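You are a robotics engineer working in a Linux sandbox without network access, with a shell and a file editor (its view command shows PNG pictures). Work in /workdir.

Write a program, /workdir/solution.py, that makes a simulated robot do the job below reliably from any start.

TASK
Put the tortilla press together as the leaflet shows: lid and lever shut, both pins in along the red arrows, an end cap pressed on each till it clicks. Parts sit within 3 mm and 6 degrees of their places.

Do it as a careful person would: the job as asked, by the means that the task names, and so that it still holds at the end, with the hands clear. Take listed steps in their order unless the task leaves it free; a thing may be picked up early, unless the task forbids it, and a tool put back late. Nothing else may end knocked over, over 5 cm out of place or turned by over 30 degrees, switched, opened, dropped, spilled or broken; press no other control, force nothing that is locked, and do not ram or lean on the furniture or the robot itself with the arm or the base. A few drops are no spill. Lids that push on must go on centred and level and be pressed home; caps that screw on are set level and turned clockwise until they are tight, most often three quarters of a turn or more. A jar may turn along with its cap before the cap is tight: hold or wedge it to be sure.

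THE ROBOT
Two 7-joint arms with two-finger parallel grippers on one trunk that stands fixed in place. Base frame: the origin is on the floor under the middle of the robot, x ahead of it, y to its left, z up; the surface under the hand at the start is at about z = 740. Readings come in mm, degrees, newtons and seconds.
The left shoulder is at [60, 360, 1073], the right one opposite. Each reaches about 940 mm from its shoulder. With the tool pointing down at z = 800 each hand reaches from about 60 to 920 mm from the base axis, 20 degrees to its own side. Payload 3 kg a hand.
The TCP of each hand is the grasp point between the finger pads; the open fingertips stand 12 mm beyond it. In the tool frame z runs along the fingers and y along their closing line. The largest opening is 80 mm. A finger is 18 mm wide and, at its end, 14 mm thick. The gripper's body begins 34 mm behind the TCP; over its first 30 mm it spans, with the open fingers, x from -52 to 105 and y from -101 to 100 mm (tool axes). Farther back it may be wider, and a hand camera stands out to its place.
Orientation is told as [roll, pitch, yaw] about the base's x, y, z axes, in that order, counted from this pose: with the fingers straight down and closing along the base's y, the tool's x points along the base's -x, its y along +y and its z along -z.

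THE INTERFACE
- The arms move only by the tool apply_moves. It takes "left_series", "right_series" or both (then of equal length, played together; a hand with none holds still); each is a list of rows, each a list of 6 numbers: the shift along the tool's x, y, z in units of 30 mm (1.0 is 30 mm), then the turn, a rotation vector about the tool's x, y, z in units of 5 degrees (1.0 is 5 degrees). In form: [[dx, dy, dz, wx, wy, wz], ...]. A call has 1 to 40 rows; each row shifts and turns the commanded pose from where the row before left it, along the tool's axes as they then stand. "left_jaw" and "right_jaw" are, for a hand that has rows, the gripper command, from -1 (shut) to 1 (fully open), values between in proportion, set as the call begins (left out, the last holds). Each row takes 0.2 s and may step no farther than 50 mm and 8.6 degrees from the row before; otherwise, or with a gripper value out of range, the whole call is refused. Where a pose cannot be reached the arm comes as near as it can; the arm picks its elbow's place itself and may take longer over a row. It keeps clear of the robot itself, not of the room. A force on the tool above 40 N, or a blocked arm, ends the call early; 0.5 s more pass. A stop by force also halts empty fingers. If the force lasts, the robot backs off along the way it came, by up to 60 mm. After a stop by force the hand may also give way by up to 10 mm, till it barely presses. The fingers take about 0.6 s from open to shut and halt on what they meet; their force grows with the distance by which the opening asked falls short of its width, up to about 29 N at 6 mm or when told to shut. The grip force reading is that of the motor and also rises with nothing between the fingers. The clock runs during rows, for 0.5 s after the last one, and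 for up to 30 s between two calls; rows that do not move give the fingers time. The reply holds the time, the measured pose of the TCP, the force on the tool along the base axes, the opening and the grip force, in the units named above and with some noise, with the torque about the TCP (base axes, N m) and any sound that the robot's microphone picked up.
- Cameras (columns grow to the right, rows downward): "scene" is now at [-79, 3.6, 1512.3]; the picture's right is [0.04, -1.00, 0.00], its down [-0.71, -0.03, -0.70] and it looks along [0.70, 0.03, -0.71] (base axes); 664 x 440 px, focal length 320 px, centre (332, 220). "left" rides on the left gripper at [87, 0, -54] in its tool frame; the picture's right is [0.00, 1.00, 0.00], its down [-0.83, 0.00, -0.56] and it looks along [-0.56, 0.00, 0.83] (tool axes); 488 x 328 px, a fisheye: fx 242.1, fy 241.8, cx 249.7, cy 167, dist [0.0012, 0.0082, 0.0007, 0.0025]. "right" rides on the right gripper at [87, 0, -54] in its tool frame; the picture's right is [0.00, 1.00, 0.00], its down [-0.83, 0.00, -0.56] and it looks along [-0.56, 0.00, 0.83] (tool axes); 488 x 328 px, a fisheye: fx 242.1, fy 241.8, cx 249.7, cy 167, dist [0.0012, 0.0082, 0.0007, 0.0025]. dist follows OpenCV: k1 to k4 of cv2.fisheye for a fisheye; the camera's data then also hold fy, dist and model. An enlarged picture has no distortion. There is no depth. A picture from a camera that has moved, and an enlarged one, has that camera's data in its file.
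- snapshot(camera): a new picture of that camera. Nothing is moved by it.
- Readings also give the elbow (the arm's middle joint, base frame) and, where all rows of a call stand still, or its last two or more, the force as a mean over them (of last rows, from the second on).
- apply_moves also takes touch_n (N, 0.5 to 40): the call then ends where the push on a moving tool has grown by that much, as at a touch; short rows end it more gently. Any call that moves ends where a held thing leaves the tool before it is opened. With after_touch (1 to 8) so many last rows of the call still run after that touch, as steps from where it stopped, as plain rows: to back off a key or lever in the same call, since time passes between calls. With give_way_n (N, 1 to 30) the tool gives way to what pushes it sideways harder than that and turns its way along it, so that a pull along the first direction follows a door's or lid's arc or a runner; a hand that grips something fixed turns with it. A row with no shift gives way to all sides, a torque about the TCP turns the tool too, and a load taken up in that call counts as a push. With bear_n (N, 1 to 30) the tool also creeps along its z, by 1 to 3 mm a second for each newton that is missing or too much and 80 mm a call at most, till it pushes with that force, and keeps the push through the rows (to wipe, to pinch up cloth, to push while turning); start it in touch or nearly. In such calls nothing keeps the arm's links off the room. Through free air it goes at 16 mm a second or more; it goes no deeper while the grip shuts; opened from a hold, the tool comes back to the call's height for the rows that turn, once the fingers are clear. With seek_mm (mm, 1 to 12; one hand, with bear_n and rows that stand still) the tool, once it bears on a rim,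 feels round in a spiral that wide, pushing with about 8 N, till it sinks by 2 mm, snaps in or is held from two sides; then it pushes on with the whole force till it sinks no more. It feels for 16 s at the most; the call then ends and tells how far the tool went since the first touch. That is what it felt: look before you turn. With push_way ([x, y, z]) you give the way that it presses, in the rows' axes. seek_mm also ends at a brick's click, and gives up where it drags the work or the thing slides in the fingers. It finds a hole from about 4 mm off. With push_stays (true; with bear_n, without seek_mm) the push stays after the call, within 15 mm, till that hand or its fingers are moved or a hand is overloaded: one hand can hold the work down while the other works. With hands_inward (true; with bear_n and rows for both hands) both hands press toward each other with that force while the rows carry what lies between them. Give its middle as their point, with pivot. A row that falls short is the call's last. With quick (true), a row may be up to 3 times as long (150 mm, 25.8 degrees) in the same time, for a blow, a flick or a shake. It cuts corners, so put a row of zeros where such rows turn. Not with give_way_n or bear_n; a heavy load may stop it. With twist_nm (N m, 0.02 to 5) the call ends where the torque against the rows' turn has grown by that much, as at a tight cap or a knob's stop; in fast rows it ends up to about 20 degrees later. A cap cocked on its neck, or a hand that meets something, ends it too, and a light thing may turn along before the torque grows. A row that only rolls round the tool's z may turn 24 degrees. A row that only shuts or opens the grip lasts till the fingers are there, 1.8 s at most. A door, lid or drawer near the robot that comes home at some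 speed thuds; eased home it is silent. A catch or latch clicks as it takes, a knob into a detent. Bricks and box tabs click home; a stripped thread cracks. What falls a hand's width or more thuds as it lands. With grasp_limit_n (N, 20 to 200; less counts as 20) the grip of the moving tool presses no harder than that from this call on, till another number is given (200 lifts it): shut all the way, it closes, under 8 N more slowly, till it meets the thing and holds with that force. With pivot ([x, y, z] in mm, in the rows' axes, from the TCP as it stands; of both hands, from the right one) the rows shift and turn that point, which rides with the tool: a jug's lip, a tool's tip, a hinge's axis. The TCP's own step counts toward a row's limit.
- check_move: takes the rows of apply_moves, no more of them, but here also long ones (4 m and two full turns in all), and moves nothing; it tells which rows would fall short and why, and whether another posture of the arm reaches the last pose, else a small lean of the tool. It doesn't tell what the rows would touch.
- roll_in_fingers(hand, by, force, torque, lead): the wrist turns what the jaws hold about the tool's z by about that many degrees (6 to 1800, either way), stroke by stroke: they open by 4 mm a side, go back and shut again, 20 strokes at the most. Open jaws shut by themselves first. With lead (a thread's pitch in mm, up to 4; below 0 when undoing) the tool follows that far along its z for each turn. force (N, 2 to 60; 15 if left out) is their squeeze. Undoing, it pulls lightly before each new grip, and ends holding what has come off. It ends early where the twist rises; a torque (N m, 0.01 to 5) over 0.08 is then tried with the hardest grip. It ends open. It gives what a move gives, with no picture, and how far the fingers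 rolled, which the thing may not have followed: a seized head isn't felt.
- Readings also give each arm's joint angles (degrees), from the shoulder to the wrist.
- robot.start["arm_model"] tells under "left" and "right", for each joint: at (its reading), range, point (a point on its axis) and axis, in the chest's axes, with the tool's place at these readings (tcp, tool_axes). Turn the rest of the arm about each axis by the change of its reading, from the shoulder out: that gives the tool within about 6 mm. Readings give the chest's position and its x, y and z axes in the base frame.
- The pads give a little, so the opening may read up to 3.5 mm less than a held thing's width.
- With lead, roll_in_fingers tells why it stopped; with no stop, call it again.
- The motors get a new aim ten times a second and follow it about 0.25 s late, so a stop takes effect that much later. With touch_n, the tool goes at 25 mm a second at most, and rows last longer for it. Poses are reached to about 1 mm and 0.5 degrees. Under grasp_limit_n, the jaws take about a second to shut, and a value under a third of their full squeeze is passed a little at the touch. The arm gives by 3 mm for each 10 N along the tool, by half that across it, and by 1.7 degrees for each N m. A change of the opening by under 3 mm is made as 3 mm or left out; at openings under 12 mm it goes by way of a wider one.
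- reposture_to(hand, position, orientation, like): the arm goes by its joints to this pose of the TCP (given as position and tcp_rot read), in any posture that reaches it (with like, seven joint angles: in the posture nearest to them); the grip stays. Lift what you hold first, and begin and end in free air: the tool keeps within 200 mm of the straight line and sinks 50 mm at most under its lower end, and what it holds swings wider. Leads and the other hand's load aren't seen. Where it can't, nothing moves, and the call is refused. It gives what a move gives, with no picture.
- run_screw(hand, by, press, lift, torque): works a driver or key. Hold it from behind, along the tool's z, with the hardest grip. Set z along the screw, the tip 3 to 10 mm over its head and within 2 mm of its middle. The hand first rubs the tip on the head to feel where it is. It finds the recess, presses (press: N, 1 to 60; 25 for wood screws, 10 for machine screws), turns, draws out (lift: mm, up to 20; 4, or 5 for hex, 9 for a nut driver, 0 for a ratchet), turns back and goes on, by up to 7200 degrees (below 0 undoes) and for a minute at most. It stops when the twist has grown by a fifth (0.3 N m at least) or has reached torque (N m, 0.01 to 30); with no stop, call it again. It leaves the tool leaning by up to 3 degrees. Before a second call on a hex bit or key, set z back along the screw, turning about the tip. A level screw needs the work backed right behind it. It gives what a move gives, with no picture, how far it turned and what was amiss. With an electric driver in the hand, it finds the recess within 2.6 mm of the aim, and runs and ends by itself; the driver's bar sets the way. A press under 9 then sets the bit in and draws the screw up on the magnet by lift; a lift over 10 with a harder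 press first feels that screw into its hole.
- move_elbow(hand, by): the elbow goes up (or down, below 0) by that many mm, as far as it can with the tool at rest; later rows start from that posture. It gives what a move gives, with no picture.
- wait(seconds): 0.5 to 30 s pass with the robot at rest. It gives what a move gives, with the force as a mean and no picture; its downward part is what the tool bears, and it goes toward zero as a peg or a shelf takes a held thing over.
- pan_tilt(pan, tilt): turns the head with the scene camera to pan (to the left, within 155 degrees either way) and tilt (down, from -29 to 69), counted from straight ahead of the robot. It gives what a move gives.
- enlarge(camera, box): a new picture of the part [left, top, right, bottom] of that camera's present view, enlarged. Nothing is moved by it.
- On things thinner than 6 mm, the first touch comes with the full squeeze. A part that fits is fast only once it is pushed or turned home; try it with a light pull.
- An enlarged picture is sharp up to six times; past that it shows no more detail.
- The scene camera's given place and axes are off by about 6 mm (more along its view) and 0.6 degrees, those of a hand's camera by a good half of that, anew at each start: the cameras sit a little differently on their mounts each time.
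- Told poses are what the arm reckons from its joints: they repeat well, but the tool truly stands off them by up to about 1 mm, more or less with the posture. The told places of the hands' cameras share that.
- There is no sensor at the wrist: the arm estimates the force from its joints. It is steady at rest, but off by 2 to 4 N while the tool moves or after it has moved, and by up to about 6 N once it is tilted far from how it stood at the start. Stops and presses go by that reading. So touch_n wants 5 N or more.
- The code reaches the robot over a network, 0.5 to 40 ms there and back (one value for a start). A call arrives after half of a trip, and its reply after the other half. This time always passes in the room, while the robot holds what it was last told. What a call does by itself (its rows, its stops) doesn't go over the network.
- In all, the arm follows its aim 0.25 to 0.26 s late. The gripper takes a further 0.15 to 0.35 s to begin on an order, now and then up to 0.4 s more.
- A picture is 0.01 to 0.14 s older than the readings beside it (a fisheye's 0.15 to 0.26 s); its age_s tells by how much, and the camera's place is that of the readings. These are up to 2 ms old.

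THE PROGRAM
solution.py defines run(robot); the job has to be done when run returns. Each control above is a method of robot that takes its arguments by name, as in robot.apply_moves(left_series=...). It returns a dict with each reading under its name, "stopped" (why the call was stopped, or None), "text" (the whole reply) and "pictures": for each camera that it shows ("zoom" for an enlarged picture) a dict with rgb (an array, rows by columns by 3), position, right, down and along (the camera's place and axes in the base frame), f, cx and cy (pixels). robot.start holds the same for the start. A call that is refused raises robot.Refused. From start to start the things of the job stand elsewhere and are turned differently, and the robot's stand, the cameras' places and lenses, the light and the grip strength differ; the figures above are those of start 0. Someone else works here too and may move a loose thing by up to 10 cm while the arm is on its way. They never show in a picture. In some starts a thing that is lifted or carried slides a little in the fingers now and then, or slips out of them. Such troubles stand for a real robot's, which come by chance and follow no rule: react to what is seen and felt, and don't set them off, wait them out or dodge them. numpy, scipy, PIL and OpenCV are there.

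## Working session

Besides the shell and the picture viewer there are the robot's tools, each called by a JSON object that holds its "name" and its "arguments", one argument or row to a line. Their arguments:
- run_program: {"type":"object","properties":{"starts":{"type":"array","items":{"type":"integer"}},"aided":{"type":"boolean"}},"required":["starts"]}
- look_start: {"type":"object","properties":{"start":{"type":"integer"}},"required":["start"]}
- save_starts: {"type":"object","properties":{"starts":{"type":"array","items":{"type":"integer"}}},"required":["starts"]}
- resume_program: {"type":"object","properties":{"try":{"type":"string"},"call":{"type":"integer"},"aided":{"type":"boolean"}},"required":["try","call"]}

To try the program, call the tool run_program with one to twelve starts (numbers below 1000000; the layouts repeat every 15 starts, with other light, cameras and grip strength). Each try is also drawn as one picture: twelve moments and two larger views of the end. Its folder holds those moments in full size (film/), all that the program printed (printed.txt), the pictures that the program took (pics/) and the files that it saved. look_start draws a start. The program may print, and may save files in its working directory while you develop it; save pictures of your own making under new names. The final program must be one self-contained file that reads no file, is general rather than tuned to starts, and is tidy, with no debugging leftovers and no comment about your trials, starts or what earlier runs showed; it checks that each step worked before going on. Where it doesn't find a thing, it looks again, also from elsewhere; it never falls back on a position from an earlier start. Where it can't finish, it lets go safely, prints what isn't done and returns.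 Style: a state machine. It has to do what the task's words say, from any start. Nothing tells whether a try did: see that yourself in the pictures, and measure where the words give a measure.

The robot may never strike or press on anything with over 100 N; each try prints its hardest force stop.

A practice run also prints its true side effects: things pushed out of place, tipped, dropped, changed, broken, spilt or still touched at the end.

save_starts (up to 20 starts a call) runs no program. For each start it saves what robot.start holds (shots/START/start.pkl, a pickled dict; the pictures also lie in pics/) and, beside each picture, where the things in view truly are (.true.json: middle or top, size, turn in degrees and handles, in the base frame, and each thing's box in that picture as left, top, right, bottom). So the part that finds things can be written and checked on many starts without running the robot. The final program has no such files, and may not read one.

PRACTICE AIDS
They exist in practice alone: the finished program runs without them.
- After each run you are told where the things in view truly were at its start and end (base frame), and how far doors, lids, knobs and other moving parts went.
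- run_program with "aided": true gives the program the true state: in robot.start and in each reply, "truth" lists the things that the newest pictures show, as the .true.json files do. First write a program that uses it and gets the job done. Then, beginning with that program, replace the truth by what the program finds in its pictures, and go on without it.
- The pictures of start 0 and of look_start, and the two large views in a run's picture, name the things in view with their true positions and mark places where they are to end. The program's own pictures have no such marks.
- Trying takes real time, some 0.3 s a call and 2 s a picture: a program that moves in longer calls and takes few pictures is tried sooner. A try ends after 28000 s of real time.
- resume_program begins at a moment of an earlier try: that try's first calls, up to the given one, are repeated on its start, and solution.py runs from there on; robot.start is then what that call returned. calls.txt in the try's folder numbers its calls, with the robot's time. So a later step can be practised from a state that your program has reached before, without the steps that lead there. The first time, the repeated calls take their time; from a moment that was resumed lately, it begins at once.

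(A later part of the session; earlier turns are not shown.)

```bash
cd /workdir && cat src/50_arm.py src/60_plan.py
```

```text
# ---------------------------------------------------------------- the arms

class Trouble(Exception):
    """A step did not go as it should."""


MOUNT = Pose([86.6, 0, -53.7], frame_along([-0.5616, 0, 0.8274], EY))       # a hand's camera in tool axes
FISHEYE_F, FISHEYE_CENTRE, FISHEYE_SIZE = 242.0, np.array([249.7, 167.0]), np.array([488, 328])
STILL = [[0.0] * 6]
PALM_ROOM = 3.0         # mm that the body of a hand stays farther from things than its fingers


def rows_through(poses):
    return [np.r_[a.inv(b.p) / 30, turn_vector(a.R.T @ b.R) / 5].tolist() for a, b in zip(poses, poses[1:])]


def room(tool, opening, bodies, limit=30.0):
    """How far a hand at that pose is from the bodies and the table, up to `limit`."""
    least = limit
    for shape, extra in ((PALM, PALM_ROOM), (fingers_shape(round(opening)), 0.0)):
        least = min(least, tool(shape.corners)[:, 2].min() - TABLE_Z - extra)
        least = clearance(shape, tool, bodies, least + extra) - extra
    return least


class Load:
    """A thing in a hand."""

    def __init__(self, thing, place, grip):
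        self.thing, self.grip = thing, grip
        self.place = self.first_place = place       # its pose in tool axes, now and when it was gripped
        self.tries = 0


class Arm:
    def __init__(self, rig, side):
        self.rig, self.side = rig, side
        self.sign = 1 if side == "left" else -1
        self.shoulder = np.array([60.0, 360.0 * self.sign, 1073.0])
        self.park = Pose([480, 510 * self.sign, 1050], DOWN)
        self.camera = Camera(3.0, 0.4)
        self.offset = np.zeros(3)       # from the told TCP to where the told camera puts it
        self.load = None
        self.told, self.opening, self.force = Pose(), 80.0, np.zeros(3)

    def read(self, reply):
        if self.side + "_position" in reply:
            angles = Rotation.from_euler("xyz", reply[self.side + "_tcp_rot"], degrees=True)
            self.told = Pose(reply[self.side + "_position"], angles.as_matrix() @ DOWN)
            self.opening = reply[self.side + "_opening"]
            self.force = np.array(reply.get(self.side + "_mean force", reply[self.side + "_contact_force"]))

    @property
    def pose(self):
        return self.told.shifted(self.offset)

    @property
    def hand(self):
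        return [(PALM, self.pose), (fingers_shape(round(self.opening)), self.pose)]

    @property
    def other(self):
        return self.rig.arms["right" if self.side == "left" else "left"]

    def lean_and_twist(self, tool):
        """The tool's lean as a rotation vector, its yaw as the wrist gets there, and the middle of the wrist's range."""
        axis = tool.R[:, 2]
        lean = unit([axis[1], -axis[0], 0]) * angle_between(-EZ, axis)
        middle = heading(tool.p - 207 * axis - self.shoulder) - 45 * self.sign
        return lean, middle + wrap(Pose(R=turn(-lean) @ tool.R).yaw - middle), middle

    def spans(self, tool, margin):
        """Whether the arm is long enough; the tool may hold many positions."""
        x, y, z = ((self.shoulder - tool.p) @ tool.R).T
        return np.hypot(np.hypot(x, y) - 88, z + 207) < 719.4 - margin

    def reaches(self, tool, margin=10.0):
        if tool.R[2, 2] > -0.5 or not self.spans(tool, margin):
            return False
        _, twist, middle = self.lean_and_twist(tool)
        return abs(twist - middle) < 155 - margin

    def line(self, start, goal, step):
        """Poses from start to goal, about `step` mm apart, that turn the wrist the way it can go."""
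        (lean, twist, _), (lean_to, twist_to, _) = self.lean_and_twist(start), self.lean_and_twist(goal)
        count = math.ceil(max(norm(goal.p - start.p), 5 * math.hypot(norm(lean_to - lean), twist_to - twist), 0.01) / step)
        return [Pose(start.p + part * (goal.p - start.p),
                     turn(lean + part * (lean_to - lean)) @ rz(twist + part * (twist_to - twist)) @ DOWN)
                for part in np.arange(1, count + 1) / count]

    def play(self, rows, **options):
        """Runs rows; tells whether a touch that was asked for ended them."""
        for first in range(0, len(rows), 38):
            reply = self.rig.call("apply_moves", **{self.side + "_series": rows[first:first + 38] + STILL * 2}, **options)
            if self.load and self.opening < 3:
                name, self.load = self.load.thing.name, None
                raise Trouble(f"the {name} slipped out of the {self.side} hand")
            if reply["stopped"] and "touch_n" not in options:
                raise Trouble(f"the {self.side} arm was stopped: {reply['stopped']}")
            if reply["stopped"]:
                return True
        return False

    def follow(self, poses, **options):
        touched = self.play(rows_through([self.pose, *poses]), **options)
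        distance, angle = self.pose.gap(poses[-1])
        if not touched and (distance > 15 or angle > 6):
            raise Trouble(f"the {self.side} arm fell short by {distance:.0f} mm and {angle:.0f} degrees")
        return touched

    def move(self, goal, step=15, **options):
        return self.follow(self.line(self.pose, goal, step), **options)

    def feel(self, goal, force=8):
        """Goes slowly, and tells whether it touched something on the way."""
        return self.move(goal, 4, touch_n=force)

    def settle(self, goal):
        for _ in range(4):
            distance, angle = self.pose.gap(goal)
            if distance < 0.25 and angle < 0.2:
                break
            self.move(goal, 6)

    def shift_rows(self, by, step):
        """Rows that shift the commanded pose, which under a load is not the measured one."""
        count = max(1, math.ceil(norm(by) / step))
        return [np.r_[by @ self.pose.R / (30 * count), 0, 0, 0].tolist()] * count

    def shift(self, by, step=10, **options):
        return self.play(self.shift_rows(by, step), **options)

    def jaws(self, opening):
        if opening == 0 or abs(opening - self.opening) > 2:
            self.play(STILL * 4, **{self.side + "_jaw": min(opening / 40 - 1, 1.0)})

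    def free(self, tool, bodies, limit):
        """The clearance of the hand and its load at that pose, up to `limit`."""
        least = room(tool, self.opening, bodies, limit)
        if self.load:
            shape, pose = self.load.thing.shape, tool @ self.load.place
            least = clearance(shape, pose, bodies, min(least, pose(shape.corners)[:, 2].min() - TABLE_Z))
        return least

    def routes(self, goal):
        """Ways to a goal that keep clear of what is known, the lowest first."""
        bodies = self.rig.world.bodies() + self.other.hand
        start, margin = self.pose, 18.0 if self.load else 35.0
        rise, sink = (self.free(pose, bodies, margin) for pose in (start, goal))
        for inward, height in itertools.product((0, 60, 150), (0, 70, 100, 130, 170, 220, 280)):
            first, last = (Pose([*pose.p[:2], max(pose.p[2], TABLE_Z + height)], pose.R) for pose in (start, goal))
            near_first, near_last = (pose.shifted(-inward * EX) for pose in (first, last))
            corners = [start, first, near_first, near_last, last, goal]
            limits = [min(rise, margin) - 3, min(rise, margin) - 3, margin, min(sink, margin) - 3, min(sink, margin) - 3]
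            legs = [(self.line(a, b, 20 if self.load else 35), limit)
                    for a, b, limit in zip(corners, corners[1:], limits) if max(a.gap(b)) > 0.01]
            if all(self.reaches(pose, -8) and self.free(pose, bodies, limit + 1) >= limit
                   for leg, limit in legs for pose in leg):
                yield [leg for leg, _ in legs]

    def travel(self, goal):
        if max(self.pose.gap(goal)) < 3:
            return
        legs = next(self.routes(goal), None)
        if legs is None:
            raise Trouble(f"there is no free way for the {self.side} arm")
        self.follow([pose for leg in legs for pose in [*leg, leg[-1]]])

    def look(self, middle, radius):
        """An enlarged view of a ball in the room."""
        self.rig.call("wait", seconds=0.5)
        seen = (self.pose @ MOUNT).inv(middle)
        pixel = FISHEYE_CENTRE + FISHEYE_F * unit(seen[:2]) * math.atan2(norm(seen[:2]), seen[2])
        half = min(FISHEYE_F * math.atan2(radius, norm(seen)), FISHEYE_SIZE[1] / 2)
        pixel = np.clip(pixel, half, FISHEYE_SIZE - half)
        reply = self.rig.call("enlarge", camera=self.side, box=np.r_[pixel - half, pixel + half].tolist())
        picture = reply["pictures"]["zoom"]
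        self.offset = (told_pose(picture) @ MOUNT.inv).p - self.told.p
        return View(picture, self.camera, self.hand + self.other.hand)

    def viewpoints(self, point, distance, yaws, leans):
        """Tool poses in reach and clear of things, from which the camera looks at a point in these directions."""
        bodies = self.rig.world.bodies() + self.other.hand
        for farther, lean, yaw in itertools.product((0, 60, 130), leans, yaws):
            camera = Pose(R=rz(yaw) @ ry(lean) @ DOWN) @ MOUNT
            tool = Pose(point - (distance + farther) * camera.R[:, 2], camera.R) @ MOUNT.inv
            if self.reaches(tool, 15) and self.free(tool, bodies, 36) > 35:
                yield tool


class Rig:
    """The robot, with its readings kept up to date."""

    def __init__(self, robot, world):
        self.robot, self.world = robot, world
        self.arms = {side: Arm(self, side) for side in ("left", "right")}
        self.scene = Camera(6.0, 0.6)
        self.head = robot.start["head pan, tilt"]
        self.sounds = []
        for arm in self.arms.values():
            arm.read(robot.start)

    def call(self, control, **arguments):
        try:
            reply = getattr(self.robot, control)(**arguments)
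        except self.robot.Refused as refusal:
            raise Trouble(f"{control} was refused: {refusal}") from refusal
        for arm in self.arms.values():
            arm.read(reply)
        if reply.get("heard"):
            self.sounds.append(str(reply["heard"]))
        return reply

    def overview(self):
        """A sharp picture of the whole table, put together from enlargements of the scene camera."""
        self.call("wait", seconds=0.5)
        whole = View(self.call("snapshot", camera="scene")["pictures"]["scene"], self.scene)
        tiles = []
        for x, y in itertools.product((630, 930), (-380, 50, 480)):
            middle = np.array([[x, y, TABLE_Z]])
            half = whole.size * (whole.f * 300 / whole.pose.inv(middle)[0, 2] / whole.size[0])
            pixel = np.clip(whole.project(middle)[0], half, whole.size - half)
            reply = self.call("enlarge", camera="scene", box=np.r_[pixel - half, pixel + half].tolist())
            tiles.append(reply["pictures"]["zoom"])
        return View(stitched(tiles), self.scene, [body for arm in self.arms.values() for body in arm.hand])


# ---------------------------------------------------------------- planning

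HOVER = 90.0        # mm that a hand stands back from a grip to look at it


def backed(tool, by):
    return tool @ Pose(-by * EZ)


class Seating:
    """How an arm works at the press: its grip, the seat as rolled for it, and how far short of that it stops."""

    def __init__(self, arm, grip, seat, short, cost):
        self.arm, self.grip, self.seat, self.short, self.cost = arm, grip, seat, short, cost


class Picking:
    """How an arm takes a thing."""

    def __init__(self, arm, thing, grip, roll, rise):
        self.arm, self.thing, self.grip, self.roll, self.rise = arm, thing, grip, roll, rise

    @property
    def tool(self):
        return (rolled(self.thing.pose, self.roll) @ self.grip.pose).shifted(self.rise * EZ)


@functools.lru_cache(maxsize=None)
def approaches(index, grip):
    """The ways to a step's seat that keep a hand off the press, as (roll, short, tool poses in the base's axes)."""
    step, base, ways = STEPS[index], Pose(TABLE_Z * EZ), []
    for roll in step.rolls:
        for short in (8, 18, 28) if step.kind is PIN_KIND and grip.width else (0,):
            out = step.out if grip.width else 20 * unit(step.out)
            tools = [rolled(step.seat, roll).shifted(by) @ grip.pose for by in (short * unit(out), out)]
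            if room(base @ tools[0], min(grip.opening, 32), [(press_shape(index), base)], 2) > 1:
                ways.append((roll, short, [*tools, tools[0].toward(tools[1], 0.5)]))
                break
    return ways


class Planner:
    """Chooses arms, grips and places that are in reach and clear of things."""

    def __init__(self, world, arms):
        self.world, self.arms = world, arms

    def seatings(self, index, base, others, grips=None, margin=2.0):
        """The ways to work at a step's seat, roughly the best first; they cost more where they lean or are tight."""
        step = STEPS[index]
        for rank, grip in enumerate(grips or step.kind.grips):
            for (roll, short, tools), side in itertools.product(approaches(index, grip), step.sides):
                arm, tools, gap = self.arms[side], [base @ tool for tool in tools], 20.0
                if all(arm.reaches(tool, 6 + 2 * margin) for tool in tools):
                    for tool in tools:
                        gap = room(tool, grip.opening, others, gap) if gap > margin else gap
                    if gap > margin:
                        cost = abs(roll) + 100 / gap - 5 + 10 * rank / len(step.kind.grips)
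                        yield Seating(arm, grip, rolled(step.seat, roll), short, cost)

    def seating(self, *arguments):
        return min(itertools.islice(self.seatings(*arguments), 3), key=lambda seating: seating.cost, default=None)

    def pickings(self, thing, grips, arms=None, others=None, margin=8.0):
        others = self.world.bodies(thing) if others is None else others
        kind = thing.kind
        for roll, rise, grip, arm in itertools.product(kind.rolls, kind.rises, grips, arms or self.arms.values()):
            picking = Picking(arm, thing, grip, roll, rise)
            tool = picking.tool
            if (arm.reaches(tool, margin) and arm.reaches(backed(tool, HOVER), 0)
                    and all(room(backed(tool, by), grip.opening, others, 2) > 1 for by in (0, 25))
                    and clearance(PALM, tool, [thing.body], 5) > PALM_ROOM):
                yield picking

    def present_seatings(self, part):
        """The best seating for the present step with each arm and grip that has one."""
        world, best = self.world, {}
        for seating in sorted(self.seatings(world.done, world.base.pose, world.bodies(part, world.base)),
                              key=lambda seating: seating.cost):
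            best.setdefault((seating.arm, seating.grip), seating)
        return best

    def fetching(self, part):
        """The best way to take a part so that the same hand can fit it, or None."""
        seatings = self.present_seatings(part)
        return next((way for way in self.pickings(part, part.kind.grips) if (way.arm, way.grip) in seatings), None)

    def tasks(self, first):
        """What the hands have to do at the press from a step on to the end of its hinge, as (step's index, grips)."""
        last = first // 3 * 3 + 2
        return [(last - 1, [BACKING])] + [(index, STEPS[index].kind.grips) for index in range(last, first - 1, -1)]

    def hinge_cost(self, base, first, margin):
        """How awkward those tasks are with the base at that pose; infinite if one can't be done."""
        world, cost = self.world, 0.0
        if world.inside(base(FEET)) < 10:
            cost = 20.0 if first < 3 else math.inf
        for index, grips in self.tasks(first):
            others = world.bodies(world.base, *world.used_up(index, base))
            seating = self.seating(index, base, others, grips, margin)
            if seating is None:
                return math.inf
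            cost += seating.cost
        return cost

    def blocks(self, base):
        """Whether the press at that pose would be in the way of taking the next parts."""
        for index in range(self.world.done, self.world.done // 3 * 3 + 3):
            kind, press = STEPS[index].kind, [(press_shape(index), base)]
            ways = [way for thing in self.world.parts(kind)
                    for way in itertools.islice(self.pickings(thing, kind.grips, others=[]), 4)]
            if ways and all(clearance(PALM, way.tool, press) < 12 for way in ways):
                return True
        return False

    def work_places(self, spacing):
        """Poses of the base at which the present hinge can be finished, the best first."""
        world, base, poses, rated = self.world, self.world.base, [], []
        grid = np.array([[x, y, base.pose.p[2]] for x in range(540, 840, spacing) for y in range(-120, 300, spacing)])
        for yaw in range(-150, -49, 10):
            spanned = [np.any([self.arms[side].spans(Pose(grid, rz(yaw)) @ tools[0], 16) for grip in grips[:10]
                               for _, _, tools in approaches(index, grip) for side in STEPS[index].sides], axis=0)
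                       for index, grips in self.tasks(world.done)]
            poses += [Pose(place, rz(yaw)) for place in grid[np.all(spanned, axis=0)]]
        others = world.bodies(base)
        for effort, pose in sorted(((norm(pose.p - base.pose.p) / 15 + abs(pose.yaw + 100) / 10, pose) for pose in poses),
                                   key=lambda pair: pair[0]):
            if sum(cost < effort + 2 for cost, _ in rated) >= 8:
                break
            gap = clearance(base.shape, pose, others, 20) if world.inside(pose(FEET[:4])) > 25 else 0
            if gap > 7:
                cost = self.hinge_cost(pose, world.done, 4) + 100 / gap - 5
                if cost < math.inf:
                    later = min(self.hinge_cost(pose, 3, 4) / 2, 10) if world.done < 3 else 0
                    rated.append((effort + cost + later, pose))
        return (pose for _, pose in sorted(rated, key=lambda pair: pair[0]) if not self.blocks(pose))

    def tracks(self, goal, margin):
        """Ways for the base to slide to a goal without touching anything, the shortest first."""
        world, base = self.world, self.world.base
        start, others = base.pose, world.bodies(base)
        margin = min(margin, *(clearance(base.shape, pose, others) - 1 for pose in (start, goal)))
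        feet = FEET if all(world.inside(pose(FEET)) > 10 for pose in (start, goal)) else FEET[:4]
        brink = min(8, world.inside(start(feet)) - 2)
        short_turn = wrap(goal.yaw - start.yaw)
        detours = sorted(itertools.product(range(-75, 76, 25), repeat=2), key=norm)
        for detour, turning, shares in itertools.product(detours, (short_turn, short_turn - math.copysign(360, short_turn)),
                                                         ((0.5, 0.5), (0, 1), (0, 0), (1, 1))):
            if abs(turning) > 230:
                continue
            via = (start.p + goal.p) / 2 + [*detour, 0]
            corners = np.array([[*start.p, 0], *([*via, share * turning] for share in shares), [*goal.p, turning]])
            track = [Pose(place[:3], rz(place[3]) @ start.R) for a, b in zip(corners, corners[1:]) if norm(b - a) > 1
                     for place in np.linspace(a, b, math.ceil(norm((b - a) * [1, 1, 1, 3]) / 9) + 1)[1:]]
            if all(world.inside(pose(feet)) > brink and clearance(base.shape, pose, others) > margin
                   for pose in track[::2]):
                yield track

    def sliding(self):
        """How to bring the base to a work place, as (picking, track), or None."""
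        world, base = self.world, self.world.base
        grips = ear_grips(TALL_BORE) * (world.done < 5) + ear_grips(LOW_BORE) * (world.done < 2)
        grips += [Grip(TALL_BORE[1] + 45, 66, way, 14, 34, pitch) for pitch in PITCHES for way in (1, -1) if world.done > 4]
        pickings, others = list(self.pickings(base, grips)), world.bodies(base)
        places = ((goal, margin) for spacing, margin in ((18, 12), (8, 5))
                  for goal in itertools.islice(self.work_places(spacing), 12))
        for goal, margin in places:
            for track, picking in itertools.product(itertools.islice(self.tracks(goal, margin), 8), pickings):
                tools = [pose @ picking.grip.pose for pose in track]
                twists = [picking.arm.lean_and_twist(tool)[1] for tool in [picking.tool, *tools]]
                if (np.abs(np.diff(twists)).max() < 90 and all(picking.arm.reaches(tool) for tool in tools)
                        and all(room(tool, 80, others, 9) > 8 for tool in tools[::-2])):
                    return picking, track
        return None

    def handover(self, lever):
        """How one hand takes the lever and the other takes it over a quarter turn on, as (picking, pose, grip), or None."""
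        pickings = list(self.pickings(lever, bar_grips([115, 55, 45], sides=SIDES[1:], pitches=both_ways(10, 20))))
        seatings = self.present_seatings(lever)
        grips = [grip for _, grip in seatings] + bar_grips([55, 115], sides=(0, 90, 270), pitches=[0])
        for grip, picking in itertools.product(grips, pickings):
            given, taken, taker = picking.grip.pose, grip.pose, picking.arm.other
            apart = taken.p[1] - given.p[1]
            if (abs(apart) < 55 or given.R[1, 0] * apart > 0 or taken.R[1, 0] * apart < 0
                    or abs(given.R[:, 1] @ taken.R[:, 1]) > 0.5 or given.R[1, 2] * apart < -5 or taken.R[1, 2] * apart > 5):
                continue
            axes = frame_along(given.R[:, 2] + taken.R[:, 2], given.R[:, 2] - taken.R[:, 2])
            held = Pose([560, 0, TABLE_Z + 190], frame_along(-EZ, -picking.arm.sign * EY) @ axes.T)
            pose = held @ Pose(-(given.p + taken.p) / 2)
            if picking.arm.reaches(pose @ given) and taker.reaches(pose @ taken):
                return picking, pose, grip
        return None

    def places(self, part, near):
        """Free places on the table for a part, the nearest to a pose first."""
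        world, lie = self.world, part.kind.lie
        others, middle = world.bodies(part), part.shape.middle
        poses = [Pose([x, y, TABLE_Z + lie.p[2]], rz(yaw) @ lie.R) @ Pose(-middle * [1, 1, 0])
                 for x in range(580, 860, 40) for y in range(-440, 520, 40) for yaw in yaws(30)]
        poses.sort(key=lambda pose: norm(pose(middle) - near(middle)) + angle_between(pose.R[:, 1], near.R[:, 1]) / 2)
        return (pose for pose in poses
                if world.inside(pose(part.shape.corners)) > 45 and clearance(part.shape, pose, others) > 20)

    def laying(self, arm, part, grip, near):
        """A pose at which a hand can lay a part down and from which it can be fetched, or None."""
        others = self.world.bodies(part)
        fitting = list(self.present_seatings(part)) or list(itertools.product(self.arms.values(), part.kind.grips))
        for pose in self.places(part, near):
            down = next(self.pickings(Thing(part.kind, pose @ grip.laid), [grip], [arm], others, 20), None)
            if down and any(any(self.pickings(Thing(part.kind, pose), [fit_grip], [fitter], others, 20))
                            for fitter, fit_grip in fitting[:6]):
                return rolled(down.thing.pose, down.roll)
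        return None

    def free_place(self, arm):
        pose = self.laying(arm, arm.load.thing, arm.load.grip, arm.pose @ arm.load.place)
        if pose is None:
            raise Trouble(f"there is no free place for the {arm.load.thing.name}")
        return pose

    def ferrying(self, part):
        """How to lay a part where it can be fetched from, as (picking, its new pose), or None."""
        for picking in itertools.islice(self.pickings(part, part.kind.spare_grips, margin=1), 4):
            pose = self.laying(picking.arm, part, picking.grip, part.pose)
            if pose:
                return picking, pose
        return None
```

```bash
cd /workdir && cat src/70_skills.py
```

```text
# ---------------------------------------------------------------- looking and handling

IN_HAND = {LID_KIND: (0.5, 6, 4, 5, 0.5, 0.4), LEVER_KIND: (0.5, 6, 4, 5, 1, 0.5), PIN_KIND: (0.5, 4, 2, 5, 0.1, 1),
           CAP_KIND: (0.5, 3, 3, 4, 0.1, 2)}       # how far a part may lie from its grip, in mm and degrees
AT_SEAT = {LID_KIND: (2, 2, 0.3, 0.2, 0.2, 1), LEVER_KIND: (1, 2, 0.3, 0.2, 0.2, 1), PIN_KIND: (0.5, 5, 0.5, 0.5, 0.1, 0.5),
           CAP_KIND: (0.5, 5, 0.5, 1, 0.1, 1)}       # and from its seat
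PINNED = {LID_KIND: (2, 0.1, 0.02, 0.02, 0.02, 1), LEVER_KIND: (1, 0.1, 0.05, 0.05, 0.05, 1),
          PIN_KIND: (0.1, 0.5, 0.1, 0.1, 0.1, 0.1), CAP_KIND: (0.1, 0.5, 0.1, 0.1, 0.1, 0.1)}       # and its play there


def around(way):
    """Headings all round, the nearest to that one first."""
    return [way + turned for turned in both_ways(*range(20, 181, 20))]


class Skills:
    """What the states are made of: each skill does its bit or raises Trouble."""

    def __init__(self, robot):
        self.world = World()
        self.rig = Rig(robot, self.world)
        self.arms = self.rig.arms
        self.planner = Planner(self.world, self.arms)
        self.anchor = None      # the base's pose as last seen in a view of the whole press
        self.views = []         # of the thing that was last located

    def arm_near(self, point):
        return self.arms["left" if point[1] > 40 else "right"]

    def make_way(self, arm):
        arm.other.travel(arm.other.park)

    def sight(self, arm, point, distance, radius, ways=None, leans=(0, -15, -30)):
        """A view of a point along one of those headings, or else along about that of the arm."""
        tool = next(arm.viewpoints(point, distance, ways or around(heading(point - arm.shoulder)), leans), None)
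        if tool is None:
            raise Trouble(f"the {arm.side} hand has no place to look from")
        arm.travel(tool)
        return arm.look(point, radius)

    def locate(self, arm, thing, ways=None, leans=(0, -15, -30)):
        """Finds a thing again from nearby, a long part from two sides."""
        self.make_way(arm)
        radius, lengthwise = thing.shape.radius + 35, heading(thing.pose.R[:, 1])
        self.views = [self.sight(arm, thing.middle, 130 + radius, radius, ways, leans)]
        if thing.kind.slides:
            first = heading(self.views[0].pose.R[:, 2])
            ways = sorted((first + turned for turned in (70, -70, 100, -100, 45, -45)),
                          key=lambda way: abs(math.cos(math.radians(way - lengthwise))))
            self.views.append(self.sight(arm, thing.middle, 130 + radius, radius, ways + around(first)))
        if not self.world.find(thing, self.views, self.world.nearby(thing, 30)):
            raise Trouble(f"the {thing.name} is not where it was seen")
        self.refit(thing)

    def locate_cap(self, arm, cap):
        """Finds a cap again, and sees which of its ends is open."""
        for _ in range(3):
            axis = heading(cap.pose.R[:, 1])
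            self.locate(arm, cap, [axis + end + turned for turned in both_ways(15, 30) for end in (180, 0)], (8, 0, 16))
            if abs(cap.pose.R[2, 1]) > 0.7:
                cap.pose = Pose(cap.pose.p, rx(-90))
                return
            view = self.views[0]
            facing = unit(cap.pose.inv(view.pose.p))[1]
            if abs(facing) > 0.42:
                if view.shows_hole(cap.pose(8 * np.sign(facing) * EY), cap.pose.R[:, 1], 9) != (facing > 0):
                    cap.pose = cap.pose @ HALF_TURN
                    self.refit(cap)
                return
        raise Trouble("the ends of the cap could not be seen")

    def refit(self, thing):
        """Makes a thing's pose exact by the views that were taken of it; the last one has to bear it out."""
        if thing is self.world.base:
            self.fit_press(self.views[-1:])
            return
        others = self.world.bodies(thing)
        guess = self.world.refine(thing, thing.pose, self.views, others)
        guess = self.world.rate(thing, guess.pose, self.views[-1:], others, (1.5, 1), np.minimum(thing.kind.slack, 0.3))
        if guess.score < 0.52 or norm(guess.pose(thing.shape.middle) - thing.middle) > 12:
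            raise Trouble(f"the {thing.name} is not where it was seen")
        thing.pose = guess.pose

    def calibrate_camera(self, arm):
        """Finds how a hand's camera sits, from the base seen from three sides and from the finger pads."""
        base = self.world.base
        arm.camera.pose = Pose()
        self.make_way(arm)
        way, views = heading(base.middle - arm.shoulder), []
        for distance, turned in ((400, 15), (270, -5), (300, -45)):
            views.append(self.sight(arm, base.middle, distance, 150, around(way + turned * arm.sign)))
            if not self.world.find(base, views[-1:], self.world.nearby(base, 45 if len(views) == 1 else 8)):
                raise Trouble("the base is not where it was seen")
        guesses, others = [Guess(base.shape, base.pose, (5, 5, 1, 0.1, 0.1, 3), list(views))], self.world.bodies(base)
        fit(views, guesses, others, [arm.camera], (8, 6, 4, 2.5, 1.5, 1))
        for opening, places, radius in ((30, [0], 34), (80, [44, -44], 20)):
            arm.jaws(opening)
            close = [arm.look(arm.pose([0, y, 3]), radius) for y in places]
            for view in close:
                view.hands = []
            guesses.append(Guess(pads_shape(arm.opening), arm.pose, [0.01] * 6, close))
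        fit(views, guesses, others, [arm.camera], (4, 2.5, 1.5, 1, 0.6))
        if min(guess.support for guess in guesses) < 0.5:
            raise Trouble(f"the {arm.side} camera could not be calibrated")
        base.pose = guesses[0].pose

    def correct_scene_camera(self, view):
        """Shifts the scene camera so that it sees the base where the hands have seen it."""
        base, camera = self.world.base, self.rig.scene
        seen = Thing(BASE_KIND, base.pose)
        if self.world.find(seen, [view], self.world.nearby(seen, 45), [base]):
            camera.pose = view.told.inv @ view.pose.shifted(base.pose.p - seen.pose.p)
            fit([view], [Guess(base.shape, base.pose, [0.01] * 6)], cameras=[camera], reaches=(4, 2.5, 1.5))

    def take(self, picking):
        """Grips the thing that was last located, looking at it on the way down."""
        arm, thing, grip = picking.arm, picking.thing, picking.grip
        self.make_way(arm)
        arm.jaws(grip.opening)
        arm.travel(backed(picking.tool, HOVER))
        for back in (30, 20):
            self.views.append(arm.look(thing.middle, thing.shape.radius + 15))
            self.refit(thing)
            picking = next(self.planner.pickings(thing, [grip], [arm], margin=2), picking)
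            if arm.feel(backed(picking.tool, back)):
                raise Trouble(f"something is in the way of the {thing.name}")
        arm.settle(backed(picking.tool, 20))
        if arm.feel(picking.tool) and arm.pose.gap(picking.tool)[0] > 2.5:
            raise Trouble(f"something is in the way of the {thing.name}")
        arm.settle(picking.tool)
        self.grip(arm, thing, arm.pose.inv @ rolled(thing.pose, picking.roll), grip)

    def grip(self, arm, thing, place, grip):
        arm.jaws(0)
        if abs(arm.opening - grip.width) > 3:
            raise Trouble(f"the {arm.side} hand missed the {thing.name}")
        thing.pose, arm.load = None, Load(thing, place, grip)

    def lift(self, arm):
        """Raises what a hand has gripped; puts it back if it is too heavy to have come up alone."""
        thing, start = arm.load.thing, arm.pose
        if arm.feel(start.shifted(25 * EZ), 14) or -arm.force[2] > (9.5 if thing.kind is LID_KIND else 6):
            arm.move(start, 3)
            self.let_go(arm)
            raise Trouble(f"the {thing.name} is caught on something")

    def let_go(self, arm, opening=None):
        load, arm.load = arm.load, None
        load.thing.pose = arm.pose @ load.place
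        arm.jaws(opening or load.grip.opening)

    def back_off(self, arm):
        arm.move(backed(arm.pose, 20), 5)
        arm.move(backed(arm.pose, 30).shifted(10 * EZ))

    def get_clear(self, arm):
        """Raises a hand from wherever it has stopped; it keeps a part that comes up with it."""
        if arm.load and arm.load.thing is self.world.base:
            self.let_go(arm)
        if arm.pose.p[2] < TABLE_Z + 110:
            if not arm.load and arm.opening > 3:
                arm.jaws(max(arm.opening + 10, 26))
            start = arm.pose
            if (arm.feel(start.shifted(50 * EZ), 12) or arm.force[2] < -10) and arm.load:
                arm.move(start, 3)
                self.let_go(arm)
                arm.feel(backed(arm.pose, 50), 12)

    def lay(self, arm, pose):
        """Puts what a hand holds down on the table, at that pose."""
        tool = pose @ arm.load.place.inv
        arm.travel(tool.shifted(45 * EZ))
        arm.feel(tool.shifted(-4 * EZ), 6)
        self.let_go(arm)
        self.back_off(arm)

    def see_load(self, arm, view):
        """Finds how the part lies in the hand."""
        load = arm.load
        thing, others, best = load.thing, self.world.bodies(), None
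        shifts = itertools.product(both_ways(6, 12), both_ways(5), both_ways(10, 20))
        for y, z, pitch in shifts:
            start = arm.pose @ load.place @ Pose([0, y, z] + load.grip.pose.p, rx(pitch)) @ Pose(-load.grip.pose.p)
            guess = self.world.rate(thing, start, [view], others, (3, 2, 1.2, 0.8), IN_HAND[thing.kind],
                                    arm.pose @ load.first_place)
            best = guess if best is None or guess.support > best.support else best
            if best.support > 0.6:
                break
        if best.support < 0.4:
            raise Trouble(f"the {thing.name} has shifted in the hand")
        load.place = arm.pose.inv @ best.pose

    def see_ears(self, arm, view, hole):
        """Corrects the place of the base by the ears of one hinge, as they show in a close view."""
        world, base = self.world, self.world.base
        held = [(arm.load.thing.shape, arm.pose @ arm.load.place)] if arm.load else []
        guess = Guess(BASE, base.pose, (1, 1, 0.5, 0.01, 0.01, 0.01), expected=self.anchor, focus=(hole, 38))
        fit([view], [guess], world.bodies(base) + world.seated() + held, reaches=(4, 2.5, 1.5, 1))
        if guess.shown > 40:
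            if guess.support < 0.4 or guess.pose.gap(self.anchor)[0] > 4.5:
                raise Trouble("the base is not where it was seen")
            base.pose = guess.pose

    def look_at_work(self, arm, step):
        """Sees the hinge and the part in the hand in one picture."""
        base = self.world.base
        if step.small:
            hole = base.pose(step.hole + 24 * unit(step.out))
            view = arm.look((hole + arm.pose.p) / 2, norm(hole - arm.pose.p) / 2 + 35)
        else:
            view = arm.look(arm.pose([35, 0, 25]), 120)
        if arm.load:
            self.see_load(arm, view)
        self.see_ears(arm, view, step.hole)

    def line_up(self, arm, step, where):
        """Brings the part in the hand to a pose in the base's axes, till the camera shows it there."""
        near = False
        for _ in range(6):
            goal = self.world.base.pose @ where @ arm.load.place.inv
            if arm.pose.gap(goal)[0] > 5 and arm.feel(goal):
                raise Trouble(f"the {arm.load.thing.name} has met something")
            arm.settle(goal)
            if near:
                return
            self.look_at_work(arm, step)
            distance, angle = (arm.pose @ arm.load.place).gap(self.world.base.pose @ where)
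            near = distance < 1.3 and angle < 2.5
        raise Trouble(f"the {arm.load.thing.name} could not be lined up")

    def bring(self, seating, step):
        """Carries the part in the hand to above the way into its seat, and looks."""
        arm = seating.arm
        arm.travel(self.world.base.pose @ seating.seat.shifted(1.2 * step.out + 35 * EZ) @ arm.load.place.inv)
        self.look_at_work(arm, step)

    def short_of(self, arm, step):
        """How far the part in the hand still is from its seat, along the way in."""
        return (self.world.base.pose.inv((arm.pose @ arm.load.place).p) - step.seat.p) @ unit(step.out)

    def view_press(self, step):
        """Two views of the press from about where a step is done, or of the whole press if there is no step."""
        base, arm = self.world.base, self.arms[step.sides[0] if step else "left"]
        self.make_way(arm)
        point = base.pose(step.hole * [1, 0.9 if step.small else 0.6, 1] if step else 50 * EZ)
        distance, radius = (270, 150) if step is None else (190, 95) if step.small else (230, 130)
        return [self.sight(arm, point, distance, radius, around(base.pose.yaw + 90 + turned)) for turned in (35, -35)]

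    def fit_press(self, views, more=(), left_out=()):
        """Fits the base, each part on it and some more guesses, all as things of their own; gives the parts' poses."""
        world, base = self.world, self.world.base
        whole = Guess(BASE, base.pose, (2, 2, 0.7, 0.03, 0.03, 0.5))
        parts = [Guess(step.kind.shape, base.pose @ step.seat, PINNED[step.kind]) for step in STEPS[:world.done]]
        for reaches in ((4, 2.5), (1.5, 1)):
            fit(views, [whole, *parts, *more], world.bodies(base, *left_out), reaches=reaches)
            for guess in (*parts, *more):
                guess.expected = whole.pose @ base.pose.inv @ guess.expected
            base.pose = self.anchor = whole.pose
        if whole.support < 0.4:
            raise Trouble("the base is not where it was seen")
        return [guess.pose for guess in parts]

    def find_seated(self, step, part, views):
        """Tells whether a part shows at or near its seat, and gives it that pose."""
        world, best = self.world, None
        for out in np.arange(0, norm(step.out) - 5, 7) if step.small else (0,):
            guess = Guess(part.shape, world.base.pose @ step.seat.shifted(out * unit(step.out)), AT_SEAT[step.kind])
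            self.fit_press(views, [guess], [part])
            colours = [view.colour_fit(part.shape, guess.pose, world.bodies(part)) for view in views if step.small]
            guess.score = guess.support * min(colours, default=1) * min(1, guess.shown / 50)
            best = guess if best is None or guess.score > best.score else best
            if best.score > 0.65:
                break
        there = best.score > 0.5 and step.offsets(world.base.pose.inv @ best.pose)[0] > -2.5
        if there:
            part.pose = best.pose
        return there

    def set_fingertips(self, index, grip, out, others):
        """Puts shut fingertips against the end of a pin or cap that is `out` mm from its seat, and pushes it home."""
        step, base = STEPS[index], self.world.base
        seating = self.planner.seating(index, base.pose, others, [grip])
        if seating is None:
            raise Trouble(f"the {step.name} is out of reach")
        arm = seating.arm

        def tool(by):
            return base.pose @ seating.seat.shifted(by * unit(step.out)) @ grip.pose

        arm.jaws(0)
        arm.travel(backed(tool(out + 6), 55))
        self.see_ears(arm, arm.look(base.pose(step.hole), 70), step.hole)
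        if arm.feel(tool(out + 6)):
            raise Trouble(f"something is in the way of the {step.name}")
        arm.settle(tool(out + 6))
        arm.feel(tool(0), 10)
        return arm

    def withdraw(self, arm, step):
        arm.shift(self.world.base.pose.R @ unit(step.out) * 5, 3)
        self.back_off(arm)

    def press_together(self):
        """Both hands press toward each other till the cap clicks, then ease off; tells whether it did."""
        self.rig.sounds.clear()
        arms = self.arms.values()
        ways = {arm.side: arm.sign * self.world.base.pose.R[:, 0] for arm in arms}

        def shift(by, step):
            self.rig.call("apply_moves", **{arm.side + "_series": arm.shift_rows(by * ways[arm.side], step) + STILL * 3
                                            for arm in arms})

        def force():
            return min(-arm.force @ ways[arm.side] for arm in arms)

        pressed = 0.0
        while not self.rig.sounds and force() < 30 and pressed < 26:
            shift(1.5, 0.75)
            pressed += 1.5
        while pressed > 0 and force() > 3:
            ease = min(pressed, 0.5 * force())
            shift(-ease, 1.5)
            pressed -= ease
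        return bool(self.rig.sounds)
```

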